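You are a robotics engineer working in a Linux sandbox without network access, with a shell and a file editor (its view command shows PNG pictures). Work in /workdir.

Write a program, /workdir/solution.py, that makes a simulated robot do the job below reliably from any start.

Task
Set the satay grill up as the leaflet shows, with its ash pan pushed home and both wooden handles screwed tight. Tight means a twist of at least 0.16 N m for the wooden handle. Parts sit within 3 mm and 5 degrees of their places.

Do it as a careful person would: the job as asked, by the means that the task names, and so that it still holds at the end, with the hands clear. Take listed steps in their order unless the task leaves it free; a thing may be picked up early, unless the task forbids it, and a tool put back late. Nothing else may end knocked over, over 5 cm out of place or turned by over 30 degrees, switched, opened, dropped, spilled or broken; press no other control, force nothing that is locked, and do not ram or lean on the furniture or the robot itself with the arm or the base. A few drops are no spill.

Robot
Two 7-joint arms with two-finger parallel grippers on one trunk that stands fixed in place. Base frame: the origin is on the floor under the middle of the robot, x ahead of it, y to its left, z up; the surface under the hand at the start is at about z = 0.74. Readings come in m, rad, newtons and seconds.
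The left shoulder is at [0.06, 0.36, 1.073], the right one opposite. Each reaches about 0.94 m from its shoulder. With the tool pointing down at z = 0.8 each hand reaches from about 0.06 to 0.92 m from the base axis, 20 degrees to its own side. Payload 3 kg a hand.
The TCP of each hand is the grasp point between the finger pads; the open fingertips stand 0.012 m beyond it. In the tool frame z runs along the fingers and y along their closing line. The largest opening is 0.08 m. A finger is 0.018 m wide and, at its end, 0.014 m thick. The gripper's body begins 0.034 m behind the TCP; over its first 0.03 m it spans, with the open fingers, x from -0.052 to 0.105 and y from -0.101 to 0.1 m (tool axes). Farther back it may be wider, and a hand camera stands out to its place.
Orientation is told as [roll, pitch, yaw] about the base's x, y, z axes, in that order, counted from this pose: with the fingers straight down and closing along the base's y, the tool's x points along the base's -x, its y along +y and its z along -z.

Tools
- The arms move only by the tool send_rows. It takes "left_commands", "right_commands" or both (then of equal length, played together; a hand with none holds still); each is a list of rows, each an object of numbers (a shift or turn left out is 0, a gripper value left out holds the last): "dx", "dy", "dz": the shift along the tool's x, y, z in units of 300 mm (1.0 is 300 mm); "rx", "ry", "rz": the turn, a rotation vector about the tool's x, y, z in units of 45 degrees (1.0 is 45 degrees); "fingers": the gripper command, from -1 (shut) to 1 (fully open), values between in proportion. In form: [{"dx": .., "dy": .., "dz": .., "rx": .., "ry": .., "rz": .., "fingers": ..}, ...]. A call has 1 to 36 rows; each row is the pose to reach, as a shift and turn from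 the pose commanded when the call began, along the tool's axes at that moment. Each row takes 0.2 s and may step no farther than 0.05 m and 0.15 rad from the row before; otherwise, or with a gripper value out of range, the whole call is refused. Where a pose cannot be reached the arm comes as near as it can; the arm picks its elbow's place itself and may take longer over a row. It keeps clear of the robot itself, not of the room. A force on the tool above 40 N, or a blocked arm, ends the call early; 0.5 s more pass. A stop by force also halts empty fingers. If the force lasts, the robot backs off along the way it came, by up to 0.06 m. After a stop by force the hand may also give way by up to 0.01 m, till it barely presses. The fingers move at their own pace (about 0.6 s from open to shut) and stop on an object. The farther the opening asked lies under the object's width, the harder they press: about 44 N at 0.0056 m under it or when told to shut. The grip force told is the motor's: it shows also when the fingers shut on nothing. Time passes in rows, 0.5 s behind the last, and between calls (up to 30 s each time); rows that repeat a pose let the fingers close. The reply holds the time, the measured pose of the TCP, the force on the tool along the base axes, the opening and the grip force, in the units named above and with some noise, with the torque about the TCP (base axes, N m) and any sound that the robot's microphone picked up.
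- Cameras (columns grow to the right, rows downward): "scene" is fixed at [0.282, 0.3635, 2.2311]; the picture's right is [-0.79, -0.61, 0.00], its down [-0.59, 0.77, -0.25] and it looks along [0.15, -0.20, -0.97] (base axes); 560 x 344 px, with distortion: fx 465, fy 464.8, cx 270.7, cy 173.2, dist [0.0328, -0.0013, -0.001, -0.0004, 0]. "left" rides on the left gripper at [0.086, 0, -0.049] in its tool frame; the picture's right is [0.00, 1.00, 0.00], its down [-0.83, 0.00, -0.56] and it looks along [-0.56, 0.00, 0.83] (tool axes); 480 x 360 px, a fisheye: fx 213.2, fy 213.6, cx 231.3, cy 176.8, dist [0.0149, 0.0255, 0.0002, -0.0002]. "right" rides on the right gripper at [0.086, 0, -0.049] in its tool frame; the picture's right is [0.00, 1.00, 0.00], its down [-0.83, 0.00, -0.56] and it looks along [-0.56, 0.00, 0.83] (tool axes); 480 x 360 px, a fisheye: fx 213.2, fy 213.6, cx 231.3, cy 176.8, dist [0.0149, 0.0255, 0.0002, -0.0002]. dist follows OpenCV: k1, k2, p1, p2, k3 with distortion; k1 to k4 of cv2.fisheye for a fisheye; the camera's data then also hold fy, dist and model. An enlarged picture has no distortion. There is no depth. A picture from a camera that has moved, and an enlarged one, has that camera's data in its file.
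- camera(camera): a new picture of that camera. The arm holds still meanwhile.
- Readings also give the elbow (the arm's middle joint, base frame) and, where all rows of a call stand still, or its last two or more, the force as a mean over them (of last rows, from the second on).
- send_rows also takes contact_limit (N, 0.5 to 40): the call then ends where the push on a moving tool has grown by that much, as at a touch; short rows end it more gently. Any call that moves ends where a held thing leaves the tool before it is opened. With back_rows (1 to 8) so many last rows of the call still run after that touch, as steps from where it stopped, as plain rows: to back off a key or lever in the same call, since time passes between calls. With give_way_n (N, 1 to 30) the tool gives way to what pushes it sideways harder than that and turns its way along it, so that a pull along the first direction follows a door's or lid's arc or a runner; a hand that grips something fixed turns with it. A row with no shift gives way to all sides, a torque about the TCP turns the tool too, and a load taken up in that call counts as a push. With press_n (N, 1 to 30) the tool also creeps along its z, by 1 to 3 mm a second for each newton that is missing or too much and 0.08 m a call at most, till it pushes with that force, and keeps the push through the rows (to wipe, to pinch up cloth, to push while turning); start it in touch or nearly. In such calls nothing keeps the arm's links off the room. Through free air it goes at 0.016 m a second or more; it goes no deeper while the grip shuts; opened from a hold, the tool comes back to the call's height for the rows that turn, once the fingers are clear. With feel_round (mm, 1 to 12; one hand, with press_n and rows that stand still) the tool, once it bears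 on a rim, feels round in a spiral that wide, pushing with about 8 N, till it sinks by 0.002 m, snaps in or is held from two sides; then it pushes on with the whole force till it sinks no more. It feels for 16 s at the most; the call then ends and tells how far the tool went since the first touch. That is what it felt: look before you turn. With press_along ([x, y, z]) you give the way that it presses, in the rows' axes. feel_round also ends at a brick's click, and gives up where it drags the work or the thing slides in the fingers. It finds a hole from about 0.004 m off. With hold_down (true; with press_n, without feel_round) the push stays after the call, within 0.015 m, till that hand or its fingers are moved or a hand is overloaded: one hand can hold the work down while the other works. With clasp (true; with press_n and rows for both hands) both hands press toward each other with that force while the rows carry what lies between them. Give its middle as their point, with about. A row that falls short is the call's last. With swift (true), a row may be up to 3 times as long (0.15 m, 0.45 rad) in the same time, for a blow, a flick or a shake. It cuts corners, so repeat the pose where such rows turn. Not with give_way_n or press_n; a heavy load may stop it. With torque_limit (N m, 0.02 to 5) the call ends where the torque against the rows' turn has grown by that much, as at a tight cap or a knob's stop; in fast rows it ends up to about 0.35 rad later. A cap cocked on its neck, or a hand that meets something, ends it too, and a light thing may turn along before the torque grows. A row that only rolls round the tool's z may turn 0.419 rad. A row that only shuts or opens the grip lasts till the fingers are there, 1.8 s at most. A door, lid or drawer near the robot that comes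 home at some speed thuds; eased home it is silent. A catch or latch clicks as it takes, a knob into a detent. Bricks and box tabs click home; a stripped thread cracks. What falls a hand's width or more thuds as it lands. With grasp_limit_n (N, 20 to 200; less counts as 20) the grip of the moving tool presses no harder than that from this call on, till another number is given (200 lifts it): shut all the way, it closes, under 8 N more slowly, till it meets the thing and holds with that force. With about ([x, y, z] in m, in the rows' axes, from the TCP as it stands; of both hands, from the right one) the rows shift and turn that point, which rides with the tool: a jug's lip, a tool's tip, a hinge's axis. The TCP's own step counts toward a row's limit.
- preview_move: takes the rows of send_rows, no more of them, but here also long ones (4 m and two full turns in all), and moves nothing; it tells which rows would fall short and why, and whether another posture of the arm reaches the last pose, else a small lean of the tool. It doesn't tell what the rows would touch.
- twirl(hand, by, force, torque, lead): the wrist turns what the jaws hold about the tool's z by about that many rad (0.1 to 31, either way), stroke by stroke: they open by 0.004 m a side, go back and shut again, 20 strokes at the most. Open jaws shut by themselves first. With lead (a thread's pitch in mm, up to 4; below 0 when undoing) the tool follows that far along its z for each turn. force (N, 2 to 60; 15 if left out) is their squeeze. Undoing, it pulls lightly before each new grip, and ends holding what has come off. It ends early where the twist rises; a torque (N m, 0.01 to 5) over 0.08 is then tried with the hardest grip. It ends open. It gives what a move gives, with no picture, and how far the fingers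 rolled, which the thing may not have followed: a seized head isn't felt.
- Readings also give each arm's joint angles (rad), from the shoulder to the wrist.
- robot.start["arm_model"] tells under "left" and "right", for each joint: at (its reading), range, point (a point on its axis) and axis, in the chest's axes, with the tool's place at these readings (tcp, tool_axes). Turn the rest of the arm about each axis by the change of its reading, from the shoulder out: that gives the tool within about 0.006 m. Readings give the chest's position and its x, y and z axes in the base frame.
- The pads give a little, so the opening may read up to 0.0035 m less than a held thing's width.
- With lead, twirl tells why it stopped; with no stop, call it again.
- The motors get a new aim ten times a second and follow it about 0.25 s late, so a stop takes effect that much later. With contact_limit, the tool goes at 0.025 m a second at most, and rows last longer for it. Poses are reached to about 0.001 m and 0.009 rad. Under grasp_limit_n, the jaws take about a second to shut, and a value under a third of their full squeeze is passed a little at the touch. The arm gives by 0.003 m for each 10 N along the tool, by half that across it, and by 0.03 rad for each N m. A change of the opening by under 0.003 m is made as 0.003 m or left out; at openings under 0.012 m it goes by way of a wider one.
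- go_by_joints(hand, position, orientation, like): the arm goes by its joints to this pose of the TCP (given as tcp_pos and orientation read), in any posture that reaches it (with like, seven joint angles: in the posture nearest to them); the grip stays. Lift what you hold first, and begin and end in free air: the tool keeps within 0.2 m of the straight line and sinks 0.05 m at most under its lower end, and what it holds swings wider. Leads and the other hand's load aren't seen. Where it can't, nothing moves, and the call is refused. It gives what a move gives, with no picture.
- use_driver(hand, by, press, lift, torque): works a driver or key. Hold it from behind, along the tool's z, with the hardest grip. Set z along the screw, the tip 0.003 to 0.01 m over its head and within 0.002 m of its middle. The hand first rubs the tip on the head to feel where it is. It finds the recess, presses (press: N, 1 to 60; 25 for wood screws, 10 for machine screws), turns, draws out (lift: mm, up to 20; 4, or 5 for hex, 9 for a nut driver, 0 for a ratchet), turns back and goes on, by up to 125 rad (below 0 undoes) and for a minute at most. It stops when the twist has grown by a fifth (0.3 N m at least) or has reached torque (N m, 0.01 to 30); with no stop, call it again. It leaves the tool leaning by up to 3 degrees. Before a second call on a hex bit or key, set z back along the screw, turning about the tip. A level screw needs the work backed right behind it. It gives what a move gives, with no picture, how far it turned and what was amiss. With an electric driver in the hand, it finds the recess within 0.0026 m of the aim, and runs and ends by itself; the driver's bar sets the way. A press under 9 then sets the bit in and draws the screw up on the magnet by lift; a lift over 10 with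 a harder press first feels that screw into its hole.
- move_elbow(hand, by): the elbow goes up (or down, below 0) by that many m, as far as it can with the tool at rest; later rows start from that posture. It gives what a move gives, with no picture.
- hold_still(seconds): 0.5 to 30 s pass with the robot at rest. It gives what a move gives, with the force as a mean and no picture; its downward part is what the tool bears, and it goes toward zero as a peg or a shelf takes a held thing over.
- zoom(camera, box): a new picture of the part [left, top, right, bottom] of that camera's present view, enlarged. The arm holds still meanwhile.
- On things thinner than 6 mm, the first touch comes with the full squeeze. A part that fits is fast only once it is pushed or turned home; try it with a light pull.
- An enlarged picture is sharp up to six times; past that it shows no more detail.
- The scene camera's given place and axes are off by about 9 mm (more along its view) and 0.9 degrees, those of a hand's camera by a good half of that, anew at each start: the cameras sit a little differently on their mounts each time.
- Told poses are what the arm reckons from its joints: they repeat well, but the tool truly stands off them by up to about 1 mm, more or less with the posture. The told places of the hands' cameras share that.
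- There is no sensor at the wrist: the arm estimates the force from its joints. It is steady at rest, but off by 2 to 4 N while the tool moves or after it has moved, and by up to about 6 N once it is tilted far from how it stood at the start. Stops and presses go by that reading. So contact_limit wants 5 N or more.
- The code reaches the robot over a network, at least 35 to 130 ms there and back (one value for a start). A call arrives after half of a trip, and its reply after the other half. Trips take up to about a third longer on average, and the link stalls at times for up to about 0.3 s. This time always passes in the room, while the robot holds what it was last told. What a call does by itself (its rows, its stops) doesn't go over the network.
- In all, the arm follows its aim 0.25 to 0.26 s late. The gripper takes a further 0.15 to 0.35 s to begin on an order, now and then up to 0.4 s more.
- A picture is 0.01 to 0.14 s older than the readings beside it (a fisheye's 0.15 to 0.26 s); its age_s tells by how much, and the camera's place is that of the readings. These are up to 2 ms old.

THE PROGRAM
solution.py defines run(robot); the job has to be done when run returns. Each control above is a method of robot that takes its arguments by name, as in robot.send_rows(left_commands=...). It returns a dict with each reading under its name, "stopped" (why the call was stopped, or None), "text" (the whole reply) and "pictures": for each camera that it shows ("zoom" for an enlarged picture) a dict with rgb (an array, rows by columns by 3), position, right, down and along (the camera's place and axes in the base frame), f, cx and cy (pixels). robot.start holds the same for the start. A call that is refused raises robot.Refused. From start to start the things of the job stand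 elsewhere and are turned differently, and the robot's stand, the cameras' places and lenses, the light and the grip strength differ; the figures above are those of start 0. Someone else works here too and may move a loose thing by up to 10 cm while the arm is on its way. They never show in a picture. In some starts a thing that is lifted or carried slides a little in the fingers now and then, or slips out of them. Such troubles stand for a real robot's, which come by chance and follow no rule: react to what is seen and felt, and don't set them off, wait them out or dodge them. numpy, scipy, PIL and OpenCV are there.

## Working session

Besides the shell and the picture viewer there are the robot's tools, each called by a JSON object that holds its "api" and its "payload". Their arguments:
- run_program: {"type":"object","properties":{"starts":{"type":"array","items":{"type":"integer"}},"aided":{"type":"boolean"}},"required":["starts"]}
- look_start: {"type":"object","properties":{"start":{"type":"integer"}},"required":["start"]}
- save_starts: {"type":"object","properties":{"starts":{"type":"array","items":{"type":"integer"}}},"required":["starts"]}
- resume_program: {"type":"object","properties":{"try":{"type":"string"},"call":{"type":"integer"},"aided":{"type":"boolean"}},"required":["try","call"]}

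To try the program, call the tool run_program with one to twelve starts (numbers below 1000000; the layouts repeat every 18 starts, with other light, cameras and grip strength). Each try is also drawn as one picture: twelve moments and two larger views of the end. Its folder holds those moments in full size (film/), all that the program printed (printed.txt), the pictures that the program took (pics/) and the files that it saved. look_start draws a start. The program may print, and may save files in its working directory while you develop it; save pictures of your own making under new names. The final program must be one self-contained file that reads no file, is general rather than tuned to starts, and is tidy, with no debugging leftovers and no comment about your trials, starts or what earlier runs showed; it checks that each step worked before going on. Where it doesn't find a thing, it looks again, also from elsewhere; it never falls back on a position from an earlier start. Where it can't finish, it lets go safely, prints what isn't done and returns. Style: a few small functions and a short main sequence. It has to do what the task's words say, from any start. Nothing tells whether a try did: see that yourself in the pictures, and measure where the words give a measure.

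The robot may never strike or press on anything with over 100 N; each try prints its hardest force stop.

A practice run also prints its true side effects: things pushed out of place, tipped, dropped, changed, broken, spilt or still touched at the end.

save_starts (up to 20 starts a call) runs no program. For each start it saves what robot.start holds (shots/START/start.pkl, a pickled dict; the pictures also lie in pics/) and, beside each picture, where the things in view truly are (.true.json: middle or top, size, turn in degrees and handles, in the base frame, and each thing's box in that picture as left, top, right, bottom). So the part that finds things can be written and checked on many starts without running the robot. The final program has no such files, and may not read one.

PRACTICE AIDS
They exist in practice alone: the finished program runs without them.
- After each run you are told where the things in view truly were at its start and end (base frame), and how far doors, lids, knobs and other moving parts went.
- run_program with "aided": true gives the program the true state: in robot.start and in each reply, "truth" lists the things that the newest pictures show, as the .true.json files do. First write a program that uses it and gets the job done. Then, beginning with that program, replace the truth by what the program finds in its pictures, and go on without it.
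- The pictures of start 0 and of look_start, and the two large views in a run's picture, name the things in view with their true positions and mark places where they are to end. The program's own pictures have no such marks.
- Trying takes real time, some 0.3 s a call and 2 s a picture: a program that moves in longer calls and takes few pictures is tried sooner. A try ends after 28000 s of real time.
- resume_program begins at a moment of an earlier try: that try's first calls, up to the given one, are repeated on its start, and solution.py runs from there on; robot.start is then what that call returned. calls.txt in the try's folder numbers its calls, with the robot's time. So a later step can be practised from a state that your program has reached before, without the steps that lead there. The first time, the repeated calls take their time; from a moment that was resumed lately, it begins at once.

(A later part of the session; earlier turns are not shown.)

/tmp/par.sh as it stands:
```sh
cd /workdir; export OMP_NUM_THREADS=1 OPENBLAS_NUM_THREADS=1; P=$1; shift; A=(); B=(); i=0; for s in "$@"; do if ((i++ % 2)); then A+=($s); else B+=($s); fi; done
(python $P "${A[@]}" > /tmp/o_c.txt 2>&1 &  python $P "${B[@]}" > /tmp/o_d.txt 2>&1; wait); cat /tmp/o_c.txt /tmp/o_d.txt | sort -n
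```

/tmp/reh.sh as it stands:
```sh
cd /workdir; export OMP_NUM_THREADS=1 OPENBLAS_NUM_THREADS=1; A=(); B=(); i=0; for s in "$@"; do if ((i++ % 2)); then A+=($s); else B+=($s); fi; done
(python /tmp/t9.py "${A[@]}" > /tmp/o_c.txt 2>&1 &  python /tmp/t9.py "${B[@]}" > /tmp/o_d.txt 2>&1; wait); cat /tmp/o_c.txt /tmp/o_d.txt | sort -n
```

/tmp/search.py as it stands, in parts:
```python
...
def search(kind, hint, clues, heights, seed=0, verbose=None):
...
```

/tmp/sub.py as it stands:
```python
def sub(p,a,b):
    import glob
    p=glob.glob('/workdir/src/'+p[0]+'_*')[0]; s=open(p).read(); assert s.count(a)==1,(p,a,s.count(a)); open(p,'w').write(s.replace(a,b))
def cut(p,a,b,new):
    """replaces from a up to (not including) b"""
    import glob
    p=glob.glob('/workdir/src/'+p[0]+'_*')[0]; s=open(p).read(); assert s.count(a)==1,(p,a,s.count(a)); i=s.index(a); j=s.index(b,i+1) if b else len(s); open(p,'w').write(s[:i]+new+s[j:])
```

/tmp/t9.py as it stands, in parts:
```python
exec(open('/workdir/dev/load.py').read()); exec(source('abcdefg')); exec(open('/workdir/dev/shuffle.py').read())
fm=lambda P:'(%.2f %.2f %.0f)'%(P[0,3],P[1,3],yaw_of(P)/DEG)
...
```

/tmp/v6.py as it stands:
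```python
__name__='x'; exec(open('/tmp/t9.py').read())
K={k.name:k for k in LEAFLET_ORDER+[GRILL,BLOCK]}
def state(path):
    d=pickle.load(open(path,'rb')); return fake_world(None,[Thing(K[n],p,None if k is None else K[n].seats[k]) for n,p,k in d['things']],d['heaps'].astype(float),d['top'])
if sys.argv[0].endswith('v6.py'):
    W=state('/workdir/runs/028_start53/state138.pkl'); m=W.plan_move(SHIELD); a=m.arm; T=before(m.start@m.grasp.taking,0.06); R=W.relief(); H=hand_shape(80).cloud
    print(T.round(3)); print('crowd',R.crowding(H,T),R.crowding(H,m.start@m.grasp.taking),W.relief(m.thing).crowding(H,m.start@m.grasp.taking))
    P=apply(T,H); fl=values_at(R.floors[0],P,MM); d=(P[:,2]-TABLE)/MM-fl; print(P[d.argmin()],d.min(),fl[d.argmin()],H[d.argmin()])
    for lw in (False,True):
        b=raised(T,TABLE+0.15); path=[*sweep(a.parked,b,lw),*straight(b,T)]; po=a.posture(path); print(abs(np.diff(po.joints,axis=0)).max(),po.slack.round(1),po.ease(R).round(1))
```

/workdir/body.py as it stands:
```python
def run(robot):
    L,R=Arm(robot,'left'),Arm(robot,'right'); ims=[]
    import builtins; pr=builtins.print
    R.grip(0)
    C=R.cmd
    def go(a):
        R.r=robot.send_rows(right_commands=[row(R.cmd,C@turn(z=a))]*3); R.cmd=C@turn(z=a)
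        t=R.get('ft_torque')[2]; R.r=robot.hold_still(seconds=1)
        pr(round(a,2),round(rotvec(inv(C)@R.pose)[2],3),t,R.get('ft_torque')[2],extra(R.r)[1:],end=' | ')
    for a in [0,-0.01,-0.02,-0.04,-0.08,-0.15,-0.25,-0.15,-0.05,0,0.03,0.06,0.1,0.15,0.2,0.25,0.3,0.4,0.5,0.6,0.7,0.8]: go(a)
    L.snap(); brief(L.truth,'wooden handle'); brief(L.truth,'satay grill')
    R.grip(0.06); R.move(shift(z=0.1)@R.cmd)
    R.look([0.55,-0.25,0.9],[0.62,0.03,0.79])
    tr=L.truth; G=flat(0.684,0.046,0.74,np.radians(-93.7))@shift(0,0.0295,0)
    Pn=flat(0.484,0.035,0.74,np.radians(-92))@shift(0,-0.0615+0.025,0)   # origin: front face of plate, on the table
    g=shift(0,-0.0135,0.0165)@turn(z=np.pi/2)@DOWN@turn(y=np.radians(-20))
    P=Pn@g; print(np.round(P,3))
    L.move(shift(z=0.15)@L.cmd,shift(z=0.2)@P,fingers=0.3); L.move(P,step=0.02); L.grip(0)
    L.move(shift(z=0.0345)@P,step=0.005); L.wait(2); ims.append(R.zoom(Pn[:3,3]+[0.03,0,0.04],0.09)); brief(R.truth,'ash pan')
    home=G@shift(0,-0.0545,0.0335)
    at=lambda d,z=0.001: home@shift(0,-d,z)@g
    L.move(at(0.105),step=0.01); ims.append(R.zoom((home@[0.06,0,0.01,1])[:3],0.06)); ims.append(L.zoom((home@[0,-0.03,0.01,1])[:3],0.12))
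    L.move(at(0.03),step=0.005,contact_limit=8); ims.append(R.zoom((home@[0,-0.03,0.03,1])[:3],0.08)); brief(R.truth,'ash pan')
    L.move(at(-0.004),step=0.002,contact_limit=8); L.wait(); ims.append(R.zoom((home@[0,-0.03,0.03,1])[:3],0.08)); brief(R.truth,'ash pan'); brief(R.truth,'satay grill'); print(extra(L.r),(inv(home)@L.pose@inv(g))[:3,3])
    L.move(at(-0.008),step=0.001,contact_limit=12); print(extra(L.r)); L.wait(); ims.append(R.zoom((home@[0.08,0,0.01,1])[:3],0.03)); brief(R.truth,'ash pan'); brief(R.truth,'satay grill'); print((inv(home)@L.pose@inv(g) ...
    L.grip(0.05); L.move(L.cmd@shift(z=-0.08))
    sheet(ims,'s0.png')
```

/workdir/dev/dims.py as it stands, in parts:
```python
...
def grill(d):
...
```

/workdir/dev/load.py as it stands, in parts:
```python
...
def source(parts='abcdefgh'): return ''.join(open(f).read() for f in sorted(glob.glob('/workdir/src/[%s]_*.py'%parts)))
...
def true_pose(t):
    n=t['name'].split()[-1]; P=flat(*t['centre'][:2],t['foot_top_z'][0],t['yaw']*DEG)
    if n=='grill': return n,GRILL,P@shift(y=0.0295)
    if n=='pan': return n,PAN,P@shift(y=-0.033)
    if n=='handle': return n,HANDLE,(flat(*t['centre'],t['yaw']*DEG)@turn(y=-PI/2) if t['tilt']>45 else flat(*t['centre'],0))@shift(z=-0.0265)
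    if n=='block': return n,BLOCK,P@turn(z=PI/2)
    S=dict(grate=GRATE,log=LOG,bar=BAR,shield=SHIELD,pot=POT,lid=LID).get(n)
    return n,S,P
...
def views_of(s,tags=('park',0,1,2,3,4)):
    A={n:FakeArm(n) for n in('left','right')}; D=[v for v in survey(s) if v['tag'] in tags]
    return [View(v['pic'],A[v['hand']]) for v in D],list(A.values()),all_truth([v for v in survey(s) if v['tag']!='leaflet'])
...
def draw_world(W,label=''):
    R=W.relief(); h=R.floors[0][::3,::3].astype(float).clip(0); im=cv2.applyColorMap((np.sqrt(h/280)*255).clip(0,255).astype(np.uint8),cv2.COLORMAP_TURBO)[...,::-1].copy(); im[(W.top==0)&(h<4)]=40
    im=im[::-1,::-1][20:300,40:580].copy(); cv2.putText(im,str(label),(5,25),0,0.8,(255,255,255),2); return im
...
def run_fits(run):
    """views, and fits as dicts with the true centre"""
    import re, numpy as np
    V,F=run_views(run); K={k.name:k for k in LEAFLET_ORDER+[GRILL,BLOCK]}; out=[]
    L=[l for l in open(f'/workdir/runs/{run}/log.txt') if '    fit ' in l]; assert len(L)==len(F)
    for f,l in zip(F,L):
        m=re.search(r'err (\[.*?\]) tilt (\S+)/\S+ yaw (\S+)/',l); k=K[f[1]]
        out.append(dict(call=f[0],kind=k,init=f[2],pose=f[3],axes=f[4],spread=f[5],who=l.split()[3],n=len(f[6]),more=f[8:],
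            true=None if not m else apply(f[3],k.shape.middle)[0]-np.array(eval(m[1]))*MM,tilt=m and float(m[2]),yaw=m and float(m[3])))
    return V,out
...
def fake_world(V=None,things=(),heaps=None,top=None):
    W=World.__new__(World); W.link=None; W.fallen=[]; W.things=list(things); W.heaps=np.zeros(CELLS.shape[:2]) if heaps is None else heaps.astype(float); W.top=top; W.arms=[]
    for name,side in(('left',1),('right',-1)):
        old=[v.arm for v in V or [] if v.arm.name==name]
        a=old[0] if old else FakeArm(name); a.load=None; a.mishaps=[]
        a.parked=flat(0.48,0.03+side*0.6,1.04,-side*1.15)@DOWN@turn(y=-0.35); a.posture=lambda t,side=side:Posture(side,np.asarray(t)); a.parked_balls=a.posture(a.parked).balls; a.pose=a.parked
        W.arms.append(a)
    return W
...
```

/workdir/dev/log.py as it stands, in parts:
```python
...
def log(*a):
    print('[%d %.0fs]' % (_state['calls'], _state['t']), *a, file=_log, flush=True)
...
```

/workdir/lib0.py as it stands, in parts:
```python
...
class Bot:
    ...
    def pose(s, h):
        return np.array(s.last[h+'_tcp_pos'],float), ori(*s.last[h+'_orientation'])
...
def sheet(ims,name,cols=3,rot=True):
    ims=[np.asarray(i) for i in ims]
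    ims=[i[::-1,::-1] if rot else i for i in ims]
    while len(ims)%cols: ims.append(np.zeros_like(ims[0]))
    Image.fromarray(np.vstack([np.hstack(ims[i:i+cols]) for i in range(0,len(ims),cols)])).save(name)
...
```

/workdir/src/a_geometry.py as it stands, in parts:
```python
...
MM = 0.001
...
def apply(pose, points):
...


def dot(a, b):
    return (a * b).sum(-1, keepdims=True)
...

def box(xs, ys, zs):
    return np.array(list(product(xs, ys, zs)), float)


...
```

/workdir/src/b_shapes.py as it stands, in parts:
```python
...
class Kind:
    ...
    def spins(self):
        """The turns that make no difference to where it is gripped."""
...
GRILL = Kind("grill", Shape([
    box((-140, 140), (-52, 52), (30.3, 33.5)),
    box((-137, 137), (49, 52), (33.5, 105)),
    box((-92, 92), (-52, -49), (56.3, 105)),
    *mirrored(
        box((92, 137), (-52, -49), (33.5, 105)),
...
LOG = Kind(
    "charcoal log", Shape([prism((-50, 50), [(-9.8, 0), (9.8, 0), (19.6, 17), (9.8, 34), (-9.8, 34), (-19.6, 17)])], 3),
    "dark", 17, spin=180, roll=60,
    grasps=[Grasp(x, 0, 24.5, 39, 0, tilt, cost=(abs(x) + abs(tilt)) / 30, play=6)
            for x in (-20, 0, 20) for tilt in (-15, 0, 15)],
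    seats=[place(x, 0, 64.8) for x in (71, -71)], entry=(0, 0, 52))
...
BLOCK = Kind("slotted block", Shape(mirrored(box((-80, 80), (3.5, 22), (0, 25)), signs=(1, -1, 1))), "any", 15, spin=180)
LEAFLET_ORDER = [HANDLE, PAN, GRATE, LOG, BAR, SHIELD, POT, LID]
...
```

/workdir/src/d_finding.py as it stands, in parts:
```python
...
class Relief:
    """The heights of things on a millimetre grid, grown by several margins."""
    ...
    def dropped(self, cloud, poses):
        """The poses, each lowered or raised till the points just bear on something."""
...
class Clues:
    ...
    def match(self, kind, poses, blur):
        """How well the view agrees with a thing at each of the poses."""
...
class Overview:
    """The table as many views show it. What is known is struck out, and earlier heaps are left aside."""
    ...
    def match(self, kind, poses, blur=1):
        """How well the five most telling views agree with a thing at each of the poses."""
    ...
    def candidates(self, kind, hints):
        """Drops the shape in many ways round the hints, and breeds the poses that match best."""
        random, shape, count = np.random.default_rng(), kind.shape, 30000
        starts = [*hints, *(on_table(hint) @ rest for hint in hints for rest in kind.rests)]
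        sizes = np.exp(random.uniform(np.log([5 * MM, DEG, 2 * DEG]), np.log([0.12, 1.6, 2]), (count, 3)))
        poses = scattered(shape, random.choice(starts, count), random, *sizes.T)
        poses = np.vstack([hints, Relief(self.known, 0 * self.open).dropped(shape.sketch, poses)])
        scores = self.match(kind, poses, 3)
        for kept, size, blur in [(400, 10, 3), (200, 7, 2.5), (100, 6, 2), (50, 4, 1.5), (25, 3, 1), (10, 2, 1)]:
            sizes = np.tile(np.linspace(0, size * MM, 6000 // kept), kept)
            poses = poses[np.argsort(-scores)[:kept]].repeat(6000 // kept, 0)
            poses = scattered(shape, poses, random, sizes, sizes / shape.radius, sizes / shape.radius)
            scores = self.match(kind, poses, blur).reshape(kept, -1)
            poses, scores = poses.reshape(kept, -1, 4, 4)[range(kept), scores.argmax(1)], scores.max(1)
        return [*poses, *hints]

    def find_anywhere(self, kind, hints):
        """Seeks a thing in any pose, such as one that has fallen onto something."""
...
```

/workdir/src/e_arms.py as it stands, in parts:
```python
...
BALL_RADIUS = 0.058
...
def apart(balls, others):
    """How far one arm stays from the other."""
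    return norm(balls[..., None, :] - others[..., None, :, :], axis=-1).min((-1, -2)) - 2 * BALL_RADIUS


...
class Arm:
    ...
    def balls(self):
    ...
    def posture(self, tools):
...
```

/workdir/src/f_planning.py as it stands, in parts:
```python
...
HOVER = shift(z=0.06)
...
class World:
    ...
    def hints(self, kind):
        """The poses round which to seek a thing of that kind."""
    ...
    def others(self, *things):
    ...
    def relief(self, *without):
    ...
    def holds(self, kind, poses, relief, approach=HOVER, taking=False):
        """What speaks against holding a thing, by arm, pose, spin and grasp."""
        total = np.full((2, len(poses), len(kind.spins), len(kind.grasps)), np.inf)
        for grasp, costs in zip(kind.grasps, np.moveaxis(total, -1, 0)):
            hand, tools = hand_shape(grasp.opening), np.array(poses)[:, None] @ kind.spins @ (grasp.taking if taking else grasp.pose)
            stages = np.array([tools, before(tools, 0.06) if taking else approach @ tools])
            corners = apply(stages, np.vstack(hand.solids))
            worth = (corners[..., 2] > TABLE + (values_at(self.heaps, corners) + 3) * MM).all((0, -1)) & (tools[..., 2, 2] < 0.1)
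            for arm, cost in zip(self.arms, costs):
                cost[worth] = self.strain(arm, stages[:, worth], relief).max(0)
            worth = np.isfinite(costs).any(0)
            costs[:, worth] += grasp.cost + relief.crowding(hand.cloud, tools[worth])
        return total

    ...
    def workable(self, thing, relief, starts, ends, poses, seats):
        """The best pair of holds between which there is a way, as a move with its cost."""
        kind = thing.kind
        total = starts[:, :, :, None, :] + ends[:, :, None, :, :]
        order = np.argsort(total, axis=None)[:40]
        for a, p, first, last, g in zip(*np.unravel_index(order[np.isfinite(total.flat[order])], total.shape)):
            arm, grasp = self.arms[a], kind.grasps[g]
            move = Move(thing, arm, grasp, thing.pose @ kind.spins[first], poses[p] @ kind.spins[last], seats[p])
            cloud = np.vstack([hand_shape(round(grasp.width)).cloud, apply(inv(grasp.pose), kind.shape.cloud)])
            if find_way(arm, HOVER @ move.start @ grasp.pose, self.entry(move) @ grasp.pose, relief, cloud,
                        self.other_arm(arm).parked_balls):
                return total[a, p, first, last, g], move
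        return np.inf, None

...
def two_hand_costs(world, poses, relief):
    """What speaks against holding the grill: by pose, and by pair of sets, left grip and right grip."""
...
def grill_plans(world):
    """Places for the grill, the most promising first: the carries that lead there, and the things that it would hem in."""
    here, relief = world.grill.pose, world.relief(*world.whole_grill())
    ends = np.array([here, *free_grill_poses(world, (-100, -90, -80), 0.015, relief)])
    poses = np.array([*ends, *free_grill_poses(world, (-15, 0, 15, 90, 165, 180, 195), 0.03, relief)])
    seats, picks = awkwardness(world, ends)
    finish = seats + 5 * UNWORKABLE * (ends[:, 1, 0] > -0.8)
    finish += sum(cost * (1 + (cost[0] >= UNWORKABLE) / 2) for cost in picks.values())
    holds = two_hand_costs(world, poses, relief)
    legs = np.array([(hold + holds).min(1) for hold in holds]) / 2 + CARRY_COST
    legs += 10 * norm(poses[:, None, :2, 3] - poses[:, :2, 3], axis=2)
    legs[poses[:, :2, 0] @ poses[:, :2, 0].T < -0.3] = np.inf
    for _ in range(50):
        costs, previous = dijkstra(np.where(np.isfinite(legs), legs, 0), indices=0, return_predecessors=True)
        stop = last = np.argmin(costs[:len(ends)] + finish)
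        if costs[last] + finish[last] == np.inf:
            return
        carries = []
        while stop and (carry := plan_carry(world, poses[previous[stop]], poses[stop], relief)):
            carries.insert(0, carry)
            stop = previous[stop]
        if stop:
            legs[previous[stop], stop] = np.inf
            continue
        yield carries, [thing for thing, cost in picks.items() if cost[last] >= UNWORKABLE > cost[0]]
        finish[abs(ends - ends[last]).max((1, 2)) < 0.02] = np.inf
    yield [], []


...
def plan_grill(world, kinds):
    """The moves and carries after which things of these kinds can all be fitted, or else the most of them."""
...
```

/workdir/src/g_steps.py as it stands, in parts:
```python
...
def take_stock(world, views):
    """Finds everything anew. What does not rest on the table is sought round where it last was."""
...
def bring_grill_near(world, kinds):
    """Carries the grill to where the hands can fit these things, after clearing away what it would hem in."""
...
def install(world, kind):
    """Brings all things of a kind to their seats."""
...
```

```bash
cd /workdir && mkdir -p tools && cp /tmp/sub.py /tmp/par.sh /tmp/reh.sh /tmp/t9.py /tmp/u7.py /tmp/v6.py tools/ && cat > tools/acc.py <<'EOF'
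exec(open('/workdir/dev/load.py').read()); exec(source('ab'))
for run in sys.argv[1:]:
    try: TT=pickle.load(open(f'/workdir/runs/{run}/truths.pkl','rb'))
    except Exception: continue
    if not TT: continue
    calls=sorted(TT); G=None; out={}
    for c in calls:
        g=[t for t in TT[c] if t['name']=='satay grill']
        if not g: continue
        G=true_pose(g[0])[2]
        for t in TT[c]:
            n,K,P=true_pose(t)
            if K in (None,GRILL,BLOCK): continue
            p=apply(inv(G),t['centre'])[0]
            for i,s in enumerate(K.seats):
                d=(p-apply(s,K.shape.middle)[0])/MM
                if norm(d)<9: out[(LEAFLET_ORDER.index(K),n,i)]=d
    print(run[4:], ' '.join('%s%s(%.0f %.0f %.0f)'%('!!' if norm(d)>2.4 else '',k[1][:3],*d) for k,d in sorted(out.items()) if norm(d)>1.4), len(out))
EOF
python tools/acc.py $(ls runs | grep '^030\|^023\|^022'); python - <<'EOF'
import pickle
T=pickle.load(open('/workdir/runs/030_start216/truths.pkl','rb')); print(T[max(T)][:2])
EOF
```

```text
start72  5
start73  1
start75 gra(-1 -1 0) 8
start76 pan(-1 -1 0) log(-1 -1 0) 5
start78  0
start81 !!han(-0 2 1) han(0 -2 1) pan(-1 -0 0) log(0 -2 0) 5
start84 han(0 -2 1) bar(2 -0 -0) !!bar(3 0 -0) 8
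start85  7
start86 !!han(-0 -2 1) log(1 -2 0) bar(-2 -0 0) pot(-1 -1 1) 10
start87 gra(-1 2 0) log(0 2 0) 7
start88 bar(-2 1 -0) 10
start89  10
start216 han(1 -1 1) pan(-0 -2 0) gra(0 -2 0) !!log(1 -4 0) !!log(-1 -3 0) !!bar(4 -1 -0) shi(-2 -1 -0) 11
start217  8
start218 !!bar(3 -0 -0) !!shi(2 -1 -0) 11
start221 han(0 -1 1) han(0 2 1) gra(1 -1 0) 11
start223 han(-1 1 1) han(-1 -1 1) gra(-2 0 0) log(-2 1 0) shi(-1 -1 -0) pot(-1 1 1) 11
start224 shi(2 -1 -0) 11
start226  11
start227 han(-0 -1 1) 11
start228 han(-1 1 1) han(-1 -2 1) gra(-0 -2 0) log(-1 2 0) log(-2 0 0) shi(-1 0 -0) pot(0 2 1) lid(0 2 1) 11
start233 han(0 -1 1) pan(1 -1 0) bar(2 -0 -0) 11
[{'name': 'satay grill', 'centre': [0.607, 0.16, 0.798], 'size': [0.424, 0.18, 0.117], 'yaw': -100.0, 'tilt': 0, 'foot_top_z': [0.74, 0.857]}, {'name': 'ash pan', 'centre': [0.615, 0.159, 0.786], 'size': [0.196, 0.123, 0.024], 'yaw': -100.0, 'tilt': 0, 'foot_top_z': [0.774, 0.798]}]
```

```bash
cd /workdir && grep -v 'fit \|INSTALL\|move_elbow' runs/030_start217/log.txt | cut -c1-200 | head -48 | tail -32; echo; grep -v 'fit own\|fit side\|fit wide' runs/030_start216/log.txt | awk '/INSTALL skewer/ {s=1} s' | cut -c1-200 | head -24;  echo; grep -B22 'could not be lined' runs/030_start221/log.txt | head -24 | cut -c1-200
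```

```text
[89 272s]    send_rows {'contact_limit': 10} stopped in row 6 (right hand): the force on the tool changed by as much as was asked; the   [([1.0, -0.1, 3.2], 0.0526)]
[91 275s] PICK wooden handle left grasp [6] from [0.477, -0.1, 0.756] to [0.5, 0.35, 0.74] spot dq [[0.2, -0.2], [-0.3, 0.3]]
[103 301s] PUT_ASIDE
[108 312s]    send_rows {'contact_limit': 10} stopped in row 6 (left hand): the force on the tool changed by as much as was asked; the c  [([-0.4, 0.3, 0.2], 0.0305)]
[110 315s] PICK wooden handle left grasp [0] from [0.5, 0.35, 0.74] to [0.706, 0.251, 0.821] seat dq [[-2.1, 2.1], [0.4, -0.3]]
[120 330s] FIT_IN
[127 343s] FEEL_ONTO_STUD left
[129 347s] SCREW_TIGHT left wooden handle
[131 413s]    twirl {'hand': 'left', 'by': 25, 'lead': 1.25, 'torque': 0.3}  fingers rolled: 16.232 / strokes: 6 [([0.8, -0.6, 1.1], 0.0488)]
[132 440s]    twirl {'hand': 'left', 'by': 25, 'lead': 1.25, 'torque': 0.3} the twist at the wrist rose to the torque asked for fingers rolled: 2.356 / strokes: 3 [([1.1, -0.2, 0.5], 0.049)]
[135 442s] PICK ash pan right grasp [1] from [0.459, 0.061, 0.74] to [0.65, 0.057, 0.773] seat dq [[-2.2, 2.0], [0.4, -0.3]]
[147 464s] FIT_IN
[148 465s]    send_rows {} stopped in row 3 (right hand): the held thing left the tool; the commanded pose is now the  [([1.3, -0.8, 2.2], 0.0)]
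[148 465s] TROUBLE in fit_in the right hand did not get where it was sent (stopped in row 3 (right hand): the held thing left the tool; the commanded pose is now the measured one)
[148 465s] TROUBLE in install the right hand did not get where it was sent (stopped in row 3 (right hand): the held thing left the tool; the commanded pose is now the measured one)
[148 465s] LET_GO
[152 471s] LOOK_ROUND
[183 546s] TAKE_STOCK
[183 546s]   anywhere wind shield at [0.828, -0.039, 0.791] in grill [91.0, 127.0, 51.0] err [265.3, -532.7, 2.8] tilt 0/20.9 yaw -35.0/-89.9
[183 546s]   found grill handle* handle* grate pan log log pot lid bar bar shield [[-0.9, 1.5, 1.5, -0.3, 0.2, 0.2], [3.4, 2.2, -8.2, 0.3, -0.2, 0.1]] cpu 63
[183 546s] CARRY_GRILL
[203 611s] PICK ash pan right grasp [0] from [0.457, 0.06, 0.74] to [0.583, 0.059, 0.774] seat dq [[0.0, -0.0], [0.0, -0.0]]
[214 631s] FIT_IN
[220 638s] PUSH_HOME right
[227 648s] PICK fire grate left grasp [0] from [0.688, 0.353, 0.74] to [0.635, 0.052, 0.802] seat dq [[0.4, -0.4], [0.1, -0.2]]
[240 672s] FIT_IN
[246 681s] PUSH_HOME left
[247 686s]    send_rows {'contact_limit': 10} stopped in row 18 (left hand): the force on the tool changed by as much as was asked; the   [([-0.1, -0.3, -1.2], 0.008)]
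[253 690s] PICK charcoal log left grasp [4] from [0.441, 0.263, 0.74] to [0.647, 0.121, 0.805] seat dq [[-0.2, 0.2], [0.9, -0.9]]
[262 706s] FIT_IN
[268 714s] PUSH_HOME left
[275 721s] PICK charcoal log left grasp [3] from [0.527, 0.231, 0.74] to [0.623, -0.018, 0.806] seat dq [[-0.1, 0.1], [0.9, -0.9]]

[296 773s] INSTALL skewer bar
[296 773s] PICK skewer bar right grasp [31] from [0.675, -0.196, 0.74] to [0.606, 0.16, 0.841] seat dq [[-0.4, 0.4], [-0.2, 0.2]]
[301 790s]    fit refit skewer bar q 0.91 chg [0.7, -0.3, 0.0, 0.0, 0.0, 0.0] err [-0.7, 0.1, -0.2] tilt 0/0.0 yaw -173.0/7.4
[305 794s]    fit refit skewer bar q 0.81 chg [0.6, 0.2, 0.0, 0.0, 0.0, 0.1] err [-0.1, 0.3, -0.2] tilt 0/0.0 yaw -173.0/7.5
[309 799s]    fit refit_load skewer bar q 0.82 chg [-0.1, -0.1, -0.5, -0.0, -0.7, 0.3] err [0.7, 0.2, 0.1] tilt 0/0.2 yaw -173.0/7.3
[309 799s] FIT_IN
[312 804s]    fit refit_load skewer bar q 0.57 chg [-0.2, 0.4, -1.7, 0.0, 0.9, -0.3] err [0.3, 0.8, 5.9] tilt 0/0.9 yaw -100.0/79.7
[316 806s]    fit refit_load skewer bar q 0.91 chg [-0.2, -0.4, -1.4, 0.1, -0.0, -0.0] err [-0.4, -0.6, 0.2] tilt 0/0.2 yaw -100.0/80.0
[317 808s] PUSH_HOME right
[320 810s]    fit refit_load skewer bar q 0.95 chg [-0.2, 0.1, 0.1, 0.1, 0.2, -0.2] err [-0.3, -0.3, -0.1] tilt 0/0.1 yaw -100.0/79.7
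[324 814s]    fit check_seated skewer bar q 0.98 chg [0.3, -0.1, 0.0, -0.3, 0.1, -0.3] err [-0.4, -0.2, 0.0] tilt 0/0.3 yaw -100.0/79.7
[324 814s] PICK skewer bar left grasp [33] from [0.828, 0.066, 0.74] to [0.665, 0.15, 0.841] seat dq [[-0.1, 0.1], [-0.1, 0.2]]
[329 834s]    fit refit skewer bar q 0.83 chg [0.7, 0.8, 0.0, 0.0, 0.0, -0.3] err [0.5, 0.9, -0.2] tilt 0/0.0 yaw 89.0/89.0
[333 838s]    fit refit skewer bar q 0.69 chg [-0.1, -0.5, 0.0, 0.0, 0.0, 0.1] err [0.4, 0.4, -0.2] tilt 0/0.0 yaw 89.0/89.1
[337 843s]    fit refit_load skewer bar q 0.76 chg [0.0, 0.6, -0.0, -0.1, 0.1, 0.1] err [-0.5, 1.2, 0.3] tilt 7/9.8 yaw 89.0/89.1
[337 843s] FIT_IN
[340 847s]    fit refit_load skewer bar q 0.48 chg [0.3, -0.2, -0.3, -0.0, -0.0, 0.0] err [1.1, 3.5, -4.0] tilt 4/0.3 yaw 80.0/79.8
[343 848s]    fit refit_load skewer bar q 0.86 chg [-0.2, -0.0, 0.3, -0.0, -0.0, 0.1] err [0.3, 2.4, -0.6] tilt 2/0.2 yaw 80.0/79.9
[346 851s] PUSH_HOME left
[349 854s]    fit refit_load skewer bar q 0.85 chg [0.0, 0.1, -0.3, -0.0, 0.1, 0.0] err [0.2, 2.4, -0.1] tilt 1/0.5 yaw 80.0/79.8
[353 858s]    fit check_seated skewer bar q 0.90 chg [-0.8, 0.4, -0.0, -0.0, 0.0, -0.1] err [0.6, 2.5, 0.3] tilt 0/0.0 yaw 80.0/79.8
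[353 858s] INSTALL wind shield
[353 858s] PICK wind shield left grasp [7] from [0.618, 0.548, 0.748] to [0.69, 0.145, 0.816] seat dq [[-0.4, 0.4], [0.4, -0.4]]
[356 865s]    fit refit wind shield q 0.92 chg [0.1, 0.3, 0.0, 0.0, 0.0, 0.1] err [0.4, 0.3, 0.0] tilt 0/0.0 yaw -23.0/-22.8

[159 506s] PICK ash pan left grasp [0] from [0.55, 0.05, 0.74] to [0.687, 0.08, 0.774] seat dq [[-0.3, 0.3], [0.6, -0.6]]
[162 514s]    fit refit ash pan q 0.87 chg [-1.2, 0.8, 0.0, 0.0, 0.0, 0.3] err [-1.6, 0.8, 0.2] tilt 0/0.0 yaw -90.0/-89.7
[165 518s]    fit refit ash pan q 0.71 chg [0.4, -0.3, 0.0, 0.0, 0.0, -0.1] err [-1.2, 0.4, 0.2] tilt 0/0.0 yaw -90.0/-89.8
[169 524s]    fit refit_load ash pan q 0.79 chg [-0.6, 0.1, -0.3, 0.0, 0.3, -0.0] err [-1.5, 0.5, 0.3] tilt 0/0.3 yaw -90.0/-89.6
[169 524s]    fit wide ash pan q 0.83 chg [-0.8, 0.1, -0.4, 0.0, 0.9, -0.0] err [-1.5, 0.5, -0.1] tilt 0/0.8 yaw -90.0/-89.6
[169 524s] FIT_IN
[172 526s]    fit side grill q 0.85 chg [0.7, -1.2, 0.3, 0.0, 0.1, -0.0] err [-1.7, -0.1, 0.3] tilt 0/0.1 yaw -90.0/-90.3
[172 526s]    fit own grill q 0.67 chg [-0.5, 0.7, -0.1, 0.0, -0.0, -0.0] err [-1.0, 0.5, -0.1] tilt 0/0.0 yaw -90.0/-90.3
[172 526s]    fit refit_load ash pan q 0.32 chg [2.4, -0.1, 1.2, 0.1, 2.4, 0.1] err [0.2, -0.4, 15.6] tilt 18/2.0 yaw -91.0/-90.8
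[172 526s]    fit wide ash pan q 0.45 chg [3.0, 0.0, 8.4, -0.0, 0.9, 0.1] err [3.3, -0.3, 10.3] tilt 18/0.5 yaw -91.0/-90.8
[177 530s]    fit side grill q 0.86 chg [0.6, -0.7, 0.4, 0.1, 0.1, 0.0] err [-1.7, -0.1, 0.3] tilt 0/0.1 yaw -90.0/-90.3
[177 530s]    fit own grill q 0.74 chg [-0.6, 0.6, -0.1, -0.1, -0.0, 0.0] err [-1.1, 0.5, -0.1] tilt 0/0.1 yaw -90.0/-90.3
[177 530s]    fit refit_load ash pan q 0.45 chg [-0.6, -0.1, -0.1, 0.1, 0.9, 0.1] err [3.7, -0.4, 10.3] tilt 18/0.9 yaw -90.0/-90.4
[177 530s]    fit wide ash pan q 0.55 chg [-1.1, -0.1, -0.9, 0.0, 3.4, 0.1] err [3.0, -0.4, 8.9] tilt 18/3.4 yaw -90.0/-90.4
[180 532s]    fit side grill q 0.85 chg [0.7, -0.5, 0.4, 0.1, 0.1, -0.0] err [-1.7, -0.1, 0.4] tilt 0/0.1 yaw -90.0/-90.3
[180 532s]    fit own grill q 0.84 chg [-0.8, 0.7, -0.3, -0.0, -0.1, -0.0] err [-0.9, 0.8, -0.3] tilt 0/0.1 yaw -90.0/-90.3
[180 532s]    fit refit_load ash pan q 0.52 chg [-0.7, 0.0, -0.9, -0.0, 2.5, -0.0] err [1.5, 0.1, 7.2] tilt 15/2.7 yaw -90.0/-90.4
[180 532s]    fit wide ash pan q 0.50 chg [-0.9, -0.1, -0.9, 0.0, 3.0, 0.1] err [1.6, -0.2, 7.0] tilt 15/3.2 yaw -90.0/-90.5
[183 534s]    fit side grill q 0.84 chg [0.8, -0.6, 0.4, 0.1, 0.1, -0.0] err [-1.6, -0.1, 0.3] tilt 0/0.1 yaw -90.0/-90.3
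[183 534s]    fit own grill q 0.80 chg [-0.7, 0.5, -0.5, -0.0, -0.1, -0.0] err [-1.0, 0.7, -0.5] tilt 0/0.1 yaw -90.0/-90.4
[183 534s]    fit refit_load ash pan q 0.46 chg [1.7, -0.1, -1.5, 0.1, 2.4, -0.0] err [-2.0, 0.2, 5.4] tilt 12/2.5 yaw -90.0/-90.4
[183 534s]    fit wide ash pan q 0.52 chg [1.2, -0.2, -3.0, -0.2, 2.9, 0.0] err [-2.6, 0.3, 6.4] tilt 12/3.0 yaw -90.0/-90.3
[185 537s] TROUBLE in fit_in the ash pan could not be lined up
[185 537s] TROUBLE in install the ash pan could not be lined up
```

```bash
cd /workdir && cat > tools/bars.py <<'EOF'
exec(open('/workdir/dev/load.py').read()); exec(source('ab')); import re
# along-axis error of each bar fit and of the grill fit beside it
for run in sys.argv[1:]:
    try: F=pickle.load(open(f'/workdir/runs/{run}/fits.pkl','rb'))
    except Exception: continue
    L=open(f'/workdir/runs/{run}/log.txt').read().split('\n'); k=0; line=''
    for l in L:
        if 'PICK' in l or 'INSPECT' in l:
            if line: print(line)
            line=run[9:]+' '+' '.join(l.split()[5:8]).replace('grasp ','') if 'PICK skewer' in l else ''
        if '    fit ' not in l: continue
        f=F[k]; k+=1; m=re.search(r'err (\[.*?\])',l); who=l.split()[3]
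        if not line or not m or who in('wide','side'): continue
        ax=f[3][:3,0]*np.sign(f[3][1,0] if abs(f[3][1,0])>0.7 and who!='refit' and 'G' in line+('G' if who=='own' else '') else 1); e=np.array(eval(m[1]))@ax
        line+=' %s%.1f'%({'own':'| G','refit':'r','refit_load':'l','check_seated':'s'}.get(who,who),e)
EOF
python tools/bars.py $(ls runs | grep '^030\|^023')
```

```text
75 right [22] r1.8 r1.9 l2.7 | G0.6 l1.7 | G0.6 l0.6 | G0.2 l0.5 | G1.0 s0.2
75 right [22] r1.1 r1.5 l1.8
75 right [22] r0.7 r0.6 l1.1 | G-0.8 l0.2 | G-1.0 l-0.8 | G-1.3 l-0.6 | G0.1 s0.9
84 left [22] r-2.2 r-3.0 l-3.4 | G0.4 l4.7 | G1.0 l3.9 | G0.5 s3.2
84 right [22] r1.3 r1.4 l1.8 l1.5
84 left [22] r-0.3 r-0.7 l-0.6 | G-0.0 l0.7 | G0.9 l1.2 | G0.2 s1.9
85 left [13] r-0.3 r-0.2 l0.1
86 right [22] r1.6 r1.3 l0.9 | G0.5 l1.3 | G0.4 l0.6 | G0.8 s0.1
86 right [22] r0.6 r0.6 l0.7
86 right [22] r0.9 r1.3 l1.7 | G-0.3 l-2.0 | G-0.3 l-1.4 | G-2.0 l-2.1 | G0.1 s-1.7
87 left [22] r0.9 r0.6 l0.7 | G-0.3 l-0.5 | G0.2 l0.7 | G-0.3 s1.2
87 right [22] r0.1 r0.1
87 right [22] r-0.7 r-1.3 l-0.4
88 right [4] r-2.5 r-2.6 l-2.5 | G-1.0 l-1.9 | G-0.8 l-2.6 | G-0.7 l-0.3 | G-0.7 s-2.5
88 right [3] r0.5 r-1.2 l-0.2
88 right [22] r-2.1 r-2.8 l-2.0 | G-0.2 l-1.1 | G-0.5 l-0.4 | G-0.4 l-0.6 | G-0.7 s-0.5
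89 left [22] r-1.0 r-0.8 l-1.6
89 left [22] r-0.9 r-1.0 l-1.6 | G0.3 l0.8 | G0.5 l-0.8 | G1.2 l-0.3 | G0.5 s-0.3
89 left [22] r-0.6 r0.1 l-0.3 | G0.7 l0.2 | G0.9 l0.6 | G1.3 s1.1
216 right [31] r-0.7 r-0.1 l0.7 | G-0.4 l0.8 | G0.1 l-0.7 | G-0.0 l-0.3 | G0.3 s-0.3
216 left [33] r0.9 r0.4 l1.2 | G-0.5 l3.6 | G-0.9 l2.4 | G-0.7 l2.4 | G-0.5 s2.6
217 right [31] r1.1 r0.2 l0.3 | G-2.3 l-0.0 | G-2.2 l-1.0 | G-2.7 l-0.3 | G-2.0 s-1.7
217 right [13] r-2.3 r-2.1 l-1.8 | G-2.2 l-0.8 | G-2.3 l-1.5 | G-2.4 l-0.6 | G-2.1 s-1.5
218 right [31] r1.4 r2.0 l1.9 l3.6 r0.8 r0.3
218 right [19] r3.7 r3.3 l2.5 | G-1.9 l1.8 | G-1.8 l1.0 | G-1.6 l0.5 | G-1.4 s0.7
218 right [22] r-0.9 r-0.8 l-1.1 l-1.3
218 left [31] r-0.2 r0.5 l1.0 | G-0.5 l-0.3 | G-0.8 l0.2 | G-0.4 s0.5
221 right [22] r0.8 r0.4 l-1.0 | G-1.8 l-2.4 | G-1.5 l-2.7 | G-1.3 s-3.3
221 right [19] r-1.2 r-1.2 l-1.3 | G-1.2 l-1.3 | G-0.7 l-1.9 | G-1.3 s-1.6
223 left [22] r-0.6 r-0.7 l-0.8 | G0.8 l0.8 | G0.6 l1.1 | G0.9 l0.7 | G0.7 s0.8
223 left [19] r-1.0 r-0.9 l-0.6 | G0.7 l0.6 | G0.3 l0.1 | G0.3 s0.4
224 right [22] r0.7 r0.3 l-0.1 | G-1.8 l-1.1 | G-1.9 l-1.3 | G-1.8 s-1.4
224 right [11] r-0.0 r-0.1 l-0.5 | G0.9 l1.1 | G0.2 l-0.2 | G-1.5 l-1.2 | G-1.0 s-1.0
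226 right [31] r0.6 r0.3 l0.7 | G-0.8 l0.4 | G-0.8 l-0.7 | G-0.5 l-0.8 | G-0.5 s-1.2
226 right [22] r0.4 r0.4 l0.3 | G-0.9 l0.0 | G-0.5 l0.3 | G-0.5 l0.1 | G-0.5 s-0.3
227 right [22] r0.6 r0.5 l-0.3 | G-1.5 l1.2 | G-0.1 l0.7 | G-0.9 l0.1 | G-0.5 s-1.0
227 right [19] r-1.0 r-1.2 l-1.5 | G1.3 l-1.7 | G1.4 l4.4 | G0.6 l3.6 | G0.9 l3.8 | G0.8 l7.1 | G0.9 l1.4 | G2.1 l2.5 | G1.1 l2.9 | G1.5 l3.9 | G1.8 l4.5 | G2.2 l3.9 | G1.0 l6.0 | G2.1 l5.3 | G0.9 l6.6 | G1.1 l6.8 | G2.3 l7.3 | G2.0 l5.9 | G3.0 l5.8 | G0.3 l6.9 l6.7
227 right [31] r-0.9 r-0.7 l-1.2 l-1.8
227 left [31] r1.9 r1.3 l1.3 | G1.0 l-0.6 | G-1.0 l-0.3 | G1.2 s0.8
228 left [31] r1.3 r1.2 l2.4 | G1.1 l0.1 | G1.1 l-0.1 | G1.3 l0.1 | G0.4 s0.1
228 right [22] r-1.5 r-1.0 l-0.2 l-0.6
228 left [31] r-0.1 r-0.1 l1.1 | G1.2 l0.6 | G2.0 l1.0 | G0.5 s0.7
233 right [31] r-1.5 r-2.1 l-1.2 | G-2.9 l-2.0 | G-2.4 l-2.8 | G-1.9 l-3.3 | G-1.9 s-2.1
233 right [10] r1.1 r1.2 l1.2 | G-1.6 l0.4 | G-1.9 l-0.2 | G-2.0 s-0.9
```

```bash
cd /workdir && cat > /tmp/w3.py <<'EOF'
__name__='x'; exec(open('/tmp/v6.py').read())
ims=[]
for c in ('028','152','183'):
    W=state(f'/workdir/runs/030_start217/state{c}.pkl'); im=draw_world(W,c); W.things=[]; ims+=[im,draw_world(W,'heaps')]
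sheet(ims,'pics/w3.png',2,False)
W=state('/workdir/runs/030_start226/state161.pkl'); cl,ca=plan_grill(W,LEAFLET_ORDER[:4]); print(fm(W.grill.pose),cl)
for c in ca:
    print(fm(c.path[-1]),[(g.pose[:3,3]*1000).round() for g in c.grips])
    for P in (W.grill.pose,HOVER@W.grill.pose,c.path[len(c.path)//2],c.path[-1]):
        po=[a.posture(P@g.pose) for a,g in zip(W.arms,c.grips)]; D=cdist(po[0].balls,po[1].balls); print(round(D.min()-2*BALL_RADIUS,3),np.unravel_index(D.argmin(),D.shape),po[0].joints.round(2),po[1].joints.round(2))
    print(*[(W.grill.pose@g.pose).round(2) for g in c.grips],sep='\n')
    break
EOF
mkdir -p pics; OMP_NUM_THREADS=1 python /tmp/w3.py; grep -v 'fit ' runs/030_start226/log.txt | grep -n 'CARRY\|short by\|PICK' | cut -c1-300 | sed -n 12,26p; ls runs/030_start226/state*
```

```text
(0.68 0.05 180) []
(0.70 0.05 -100) [array([-90., -50., 100.]), array([ 90.,  50., 100.])]
0.044 (np.int64(5), np.int64(12)) [ 0.35  0.94  0.    1.22 -0.    0.98 -2.79] [ 0.59  0.59  0.    1.86 -0.    0.69  0.59]
0.044 (np.int64(5), np.int64(11)) [ 0.35  0.85  0.    1.22  0.    1.07 -2.79] [ 0.59  0.48  0.    1.86 -0.    0.8   0.59]
0.065 (np.int64(8), np.int64(8)) [ 0.31  0.71  0.    1.59  0.    0.84 -2.13] [ 0.49  0.63  0.    1.73  0.    0.77 -0.21]
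0.065 (np.int64(8), np.int64(8)) [ 0.34  0.55  0.    1.88  0.    0.71 -1.41] [ 0.44  0.85  0.    1.35  0.    0.94 -0.96]
[[ 1.   -0.   -0.    0.77]
 [-0.   -1.    0.    0.1 ]
 [-0.    0.   -1.    0.84]
 [ 0.    0.    0.    1.  ]]
[[-1.    0.    0.    0.59]
 [ 0.    1.   -0.   -0.  ]
 [-0.    0.   -1.    0.84]
 [ 0.    0.    0.    1.  ]]
45:[247 647s] CARRY_GRILL
46:[251 690s]    send_rows {}  right hand out of reach, approached as far as the arm can: row 19 (row 19: the arm would meet the other arm; short by 0.013 m and 0.035 rad) / [[0.382, 0.85, -0.044, 1.225, 0.037, 1.068, -2.803], [0.14, 0.504, 0.476, 1.895, -0.325, 0.813, 0.764]] [([-0.4, -0.2, -0.6], 
55:[287 774s] CARRY_GRILL
56:[291 817s]    send_rows {}  right hand out of reach, approached as far as the arm can: row 20 (row 20: the arm would meet the other arm; short by 0.004 m and 0.0 rad) / [[0.204, 0.867, 0.218, 1.215, -0.187, 1.075, -2.704], [0.456, 0.476, 0.145, 1.869, -0.089, 0.801, 0.642]] [([1.0, -0.9, -1.5], 0
57:[296 823s]    send_rows {'contact_limit': 15}  right hand out of reach, approached as far as the arm can: row 2 (row 2: the arm would meet the other arm; short by 0.015 m and 0.0 rad) / [[0.176, 0.96, 0.262, 1.216, -0.253, 0.993, -2.681], [0.459, 0.499, 0.143, 1.869, -0.093, 0.778, 0.646]] [([0.7
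66:[332 908s] CARRY_GRILL
67:[336 952s]    send_rows {}  right hand out of reach, approached as far as the arm can: row 20 (row 20: the arm would meet the other arm; short by 0.017 m and 0.035 rad) / [[0.461, 0.86, -0.166, 1.211, 0.145, 1.079, -2.854], [0.26, 0.464, 0.339, 1.915, -0.225, 0.787, 0.691]] [([-0.2, -2.2, -0.2], 
75:[371 1033s] CARRY_GRILL
77:[392 1104s] PICK wooden handle right grasp [8] from [0.694, -0.311, 0.756] to [0.586, -0.071, 0.797] spot dq [[-0.2, 0.3], [-0.3, 0.4]]
79:[410 1138s] PICK wooden handle right grasp [0] from [0.586, -0.071, 0.797] to [0.662, -0.145, 0.82] seat dq [[0.2, -0.1], [-0.2, 0.2]]
84:[435 1244s] PICK wooden handle right grasp [4] from [0.817, -0.411, 0.756] to [0.677, -0.337, 0.756] spot dq [[0.2, -0.1], [0.0, -0.0]]
86:[450 1270s] PICK wooden handle right grasp [6] from [0.677, -0.337, 0.756] to [0.585, -0.071, 0.798] spot dq [[0.2, -0.1], [0.4, -0.4]]
89:[470 1303s] PICK wooden handle left grasp [0] from [0.585, -0.071, 0.798] to [0.728, 0.244, 0.82] seat dq [[0.2, -0.1], [-0.2, 0.2]]
95:[496 1410s] PICK ash pan right grasp [1] from [0.65, -0.45, 0.74] to [0.644, 0.059, 0.774] seat dq [[-0.3, 0.3], [0.5, -0.5]]
99:[518 1447s] PICK fire grate left grasp [1] from [0.723, 0.362, 0.74] to [0.696, 0.051, 0.802] seat dq [[-0.0, 0.1], [-0.1, 0.1]]
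runs/030_start226/state028.pkl
runs/030_start226/state047.pkl
runs/030_start226/state125.pkl
runs/030_start226/state161.pkl
runs/030_start226/state176.pkl
runs/030_start226/state208.pkl
runs/030_start226/state216.pkl
runs/030_start226/state247.pkl
runs/030_start226/state255.pkl
runs/030_start226/state287.pkl
runs/030_start226/state300.pkl
runs/030_start226/state332.pkl
runs/030_start226/state340.pkl
runs/030_start226/state371.pkl
runs/030_start226/state392.pkl
runs/030_start226/state410.pkl
runs/030_start226/state435.pkl
runs/030_start226/state450.pkl
runs/030_start226/state470.pkl
runs/030_start226/state496.pkl
runs/030_start226/state518.pkl
runs/030_start226/state543.pkl
runs/030_start226/state563.pkl
runs/030_start226/state584.pkl
runs/030_start226/state613.pkl
runs/030_start226/state640.pkl
runs/030_start226/state666.pkl
runs/030_start226/state675.pkl
runs/030_start226/state705.pkl
runs/030_start226/state723.pkl
runs/030_start226/state749.pkl
```

View /workdir/pics/w3.png

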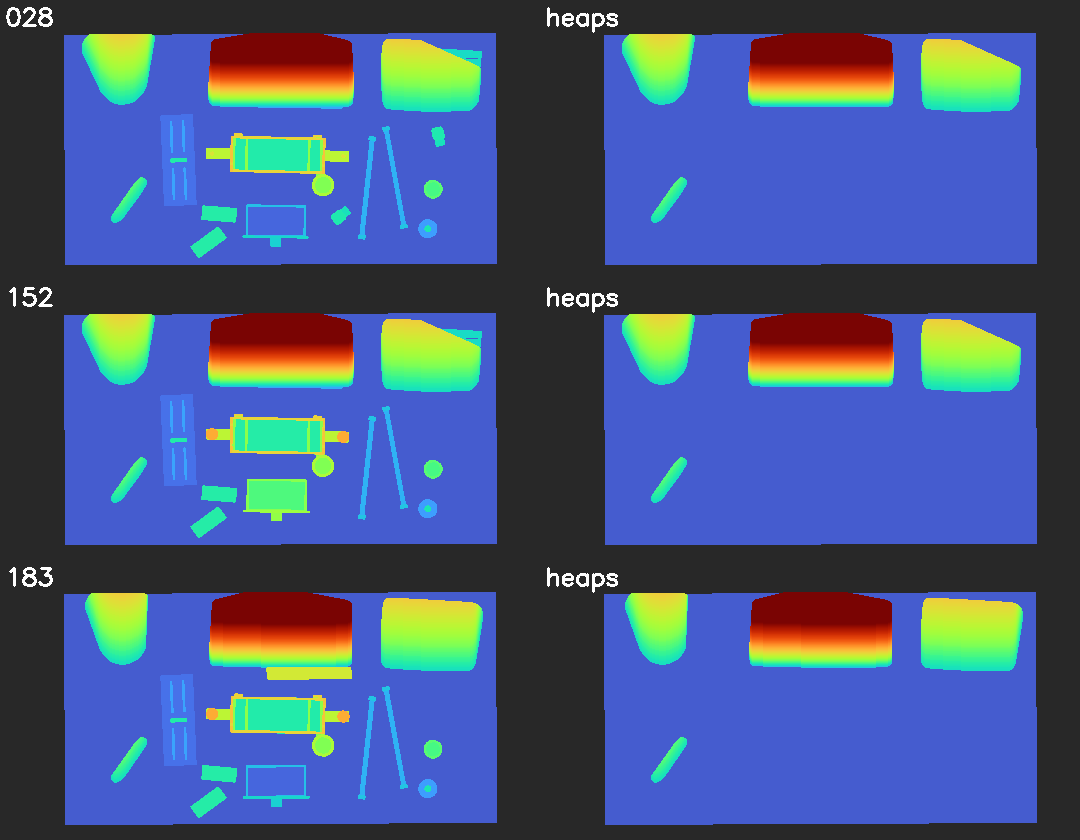

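```bash
cd /workdir && cat > /tmp/e3.py <<'EOF'
exec(open('/workdir/tools/sub.py').read())
sub('a', '''def box(xs, ys, zs):''', '''def in_batches(function, poses, size=60, axis=0):
    """Applies a function to a few poses at a time, which saves memory."""
    return np.concatenate([function(poses[i:i + size]) for i in range(0, len(poses), size)], axis)


def box(xs, ys, zs):''')
sub('e', '''    return norm(balls[..., None, :] - others[..., None, :, :], axis=-1).min((-1, -2)) - 2 * BALL_RADIUS
''', '''    squares = dot(balls, balls) + dot(others, others).swapaxes(-1, -2) - 2 * balls @ others.swapaxes(-1, -2)
    return np.sqrt(abs(squares.min((-1, -2)))) - 2 * BALL_RADIUS
''')
sub('f', '''        total = np.full((2, len(poses), len(kind.spins), len(kind.grasps)), np.inf)
''', '''        if len(poses) > 60:
            return in_batches(lambda some: self.holds(kind, some, relief, approach, taking), poses, axis=1)
        total = np.full((2, len(poses), len(kind.spins), len(kind.grasps)), np.inf)
''')
sub('f', '''        kind = thing.kind
        total = starts[:, :, :, None, :] + ends[:, :, None, :, :]
''', '''        kind, best = thing.kind, np.argsort((starts.min(2, keepdims=True) + ends).min((0, 2, 3)))[:40]
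        total = starts[:, :, :, None, :] + ends[:, best, None, :, :]
''')
sub('f', "poses[p] @ kind.spins[last], seats[p])", "poses[best[p]] @ kind.spins[last], seats[best[p]])")
sub('f', "    holds = two_hand_costs(world, poses, relief)\n", "    holds = in_batches(lambda some: two_hand_costs(world, some, relief), poses, 150)\n")
sub('d', '''        poses = np.vstack([hints, Relief(self.known, 0 * self.open).dropped(shape.sketch, poses)])
        scores = self.match(kind, poses, 3)
''', '''        relief = Relief(self.known, 0 * self.open)
        poses = np.vstack([hints, in_batches(lambda some: relief.dropped(shape.sketch, some), poses, 3000)])
        scores = in_batches(lambda some: self.match(kind, some, 3), poses, 6000)
''')
EOF
python /tmp/e3.py; cat > /tmp/w2.py <<'EOF'
__name__='x'; exec(open('/tmp/v6.py').read()); import resource, tracemalloc
rss=lambda:resource.getrusage(resource.RUSAGE_SELF).ru_maxrss//1024
def meas(name,f):
    t0=time.time(); tracemalloc.start(); f(); print(name,'rss',rss(),'traced peak',tracemalloc.get_traced_memory()[1]>>20,'%.0fs'%(time.time()-t0),flush=True); tracemalloc.stop()
for run in sys.argv[1:]:
    S=sorted(glob.glob(f'/workdir/runs/{run}/state*.pkl')); W=state(S[-1]); out=[]; print('base',rss())
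    install(W,LOG); meas('stage2',lambda:bring_grill_near(W,LEAFLET_ORDER[4:]))
    W=state(S[0]); meas('stage1',lambda:bring_grill_near(W,LEAFLET_ORDER[:4])); print(out)
V,A,T=views_of(3); W=fake_world(V); meas('survey',lambda:take_stock(W,V))
O=Overview(V,W.heaps); meas('anywhere',lambda:O.find_anywhere(LOG,W.hints(LOG)))
EOF
OMP_NUM_THREADS=1 python /tmp/w2.py 030_start219; ls runs/012_start0 runs/013_start30; du -sh runs
```

```text
base 130
stage2 rss 254 traced peak 131 60s
stage1 rss 254 traced peak 101 61s
['loL4', 'C(0.70 0.04 -100)-138']
survey rss 539 traced peak 385 115s
anywhere rss 539 traced peak 157 33s
runs/012_start0:
calls.txt
film.png
printed.txt
solution.py
survey.pkl

runs/013_start30:
calls.txt
film.png
printed.txt
solution.py
survey.pkl
957M	runs
```

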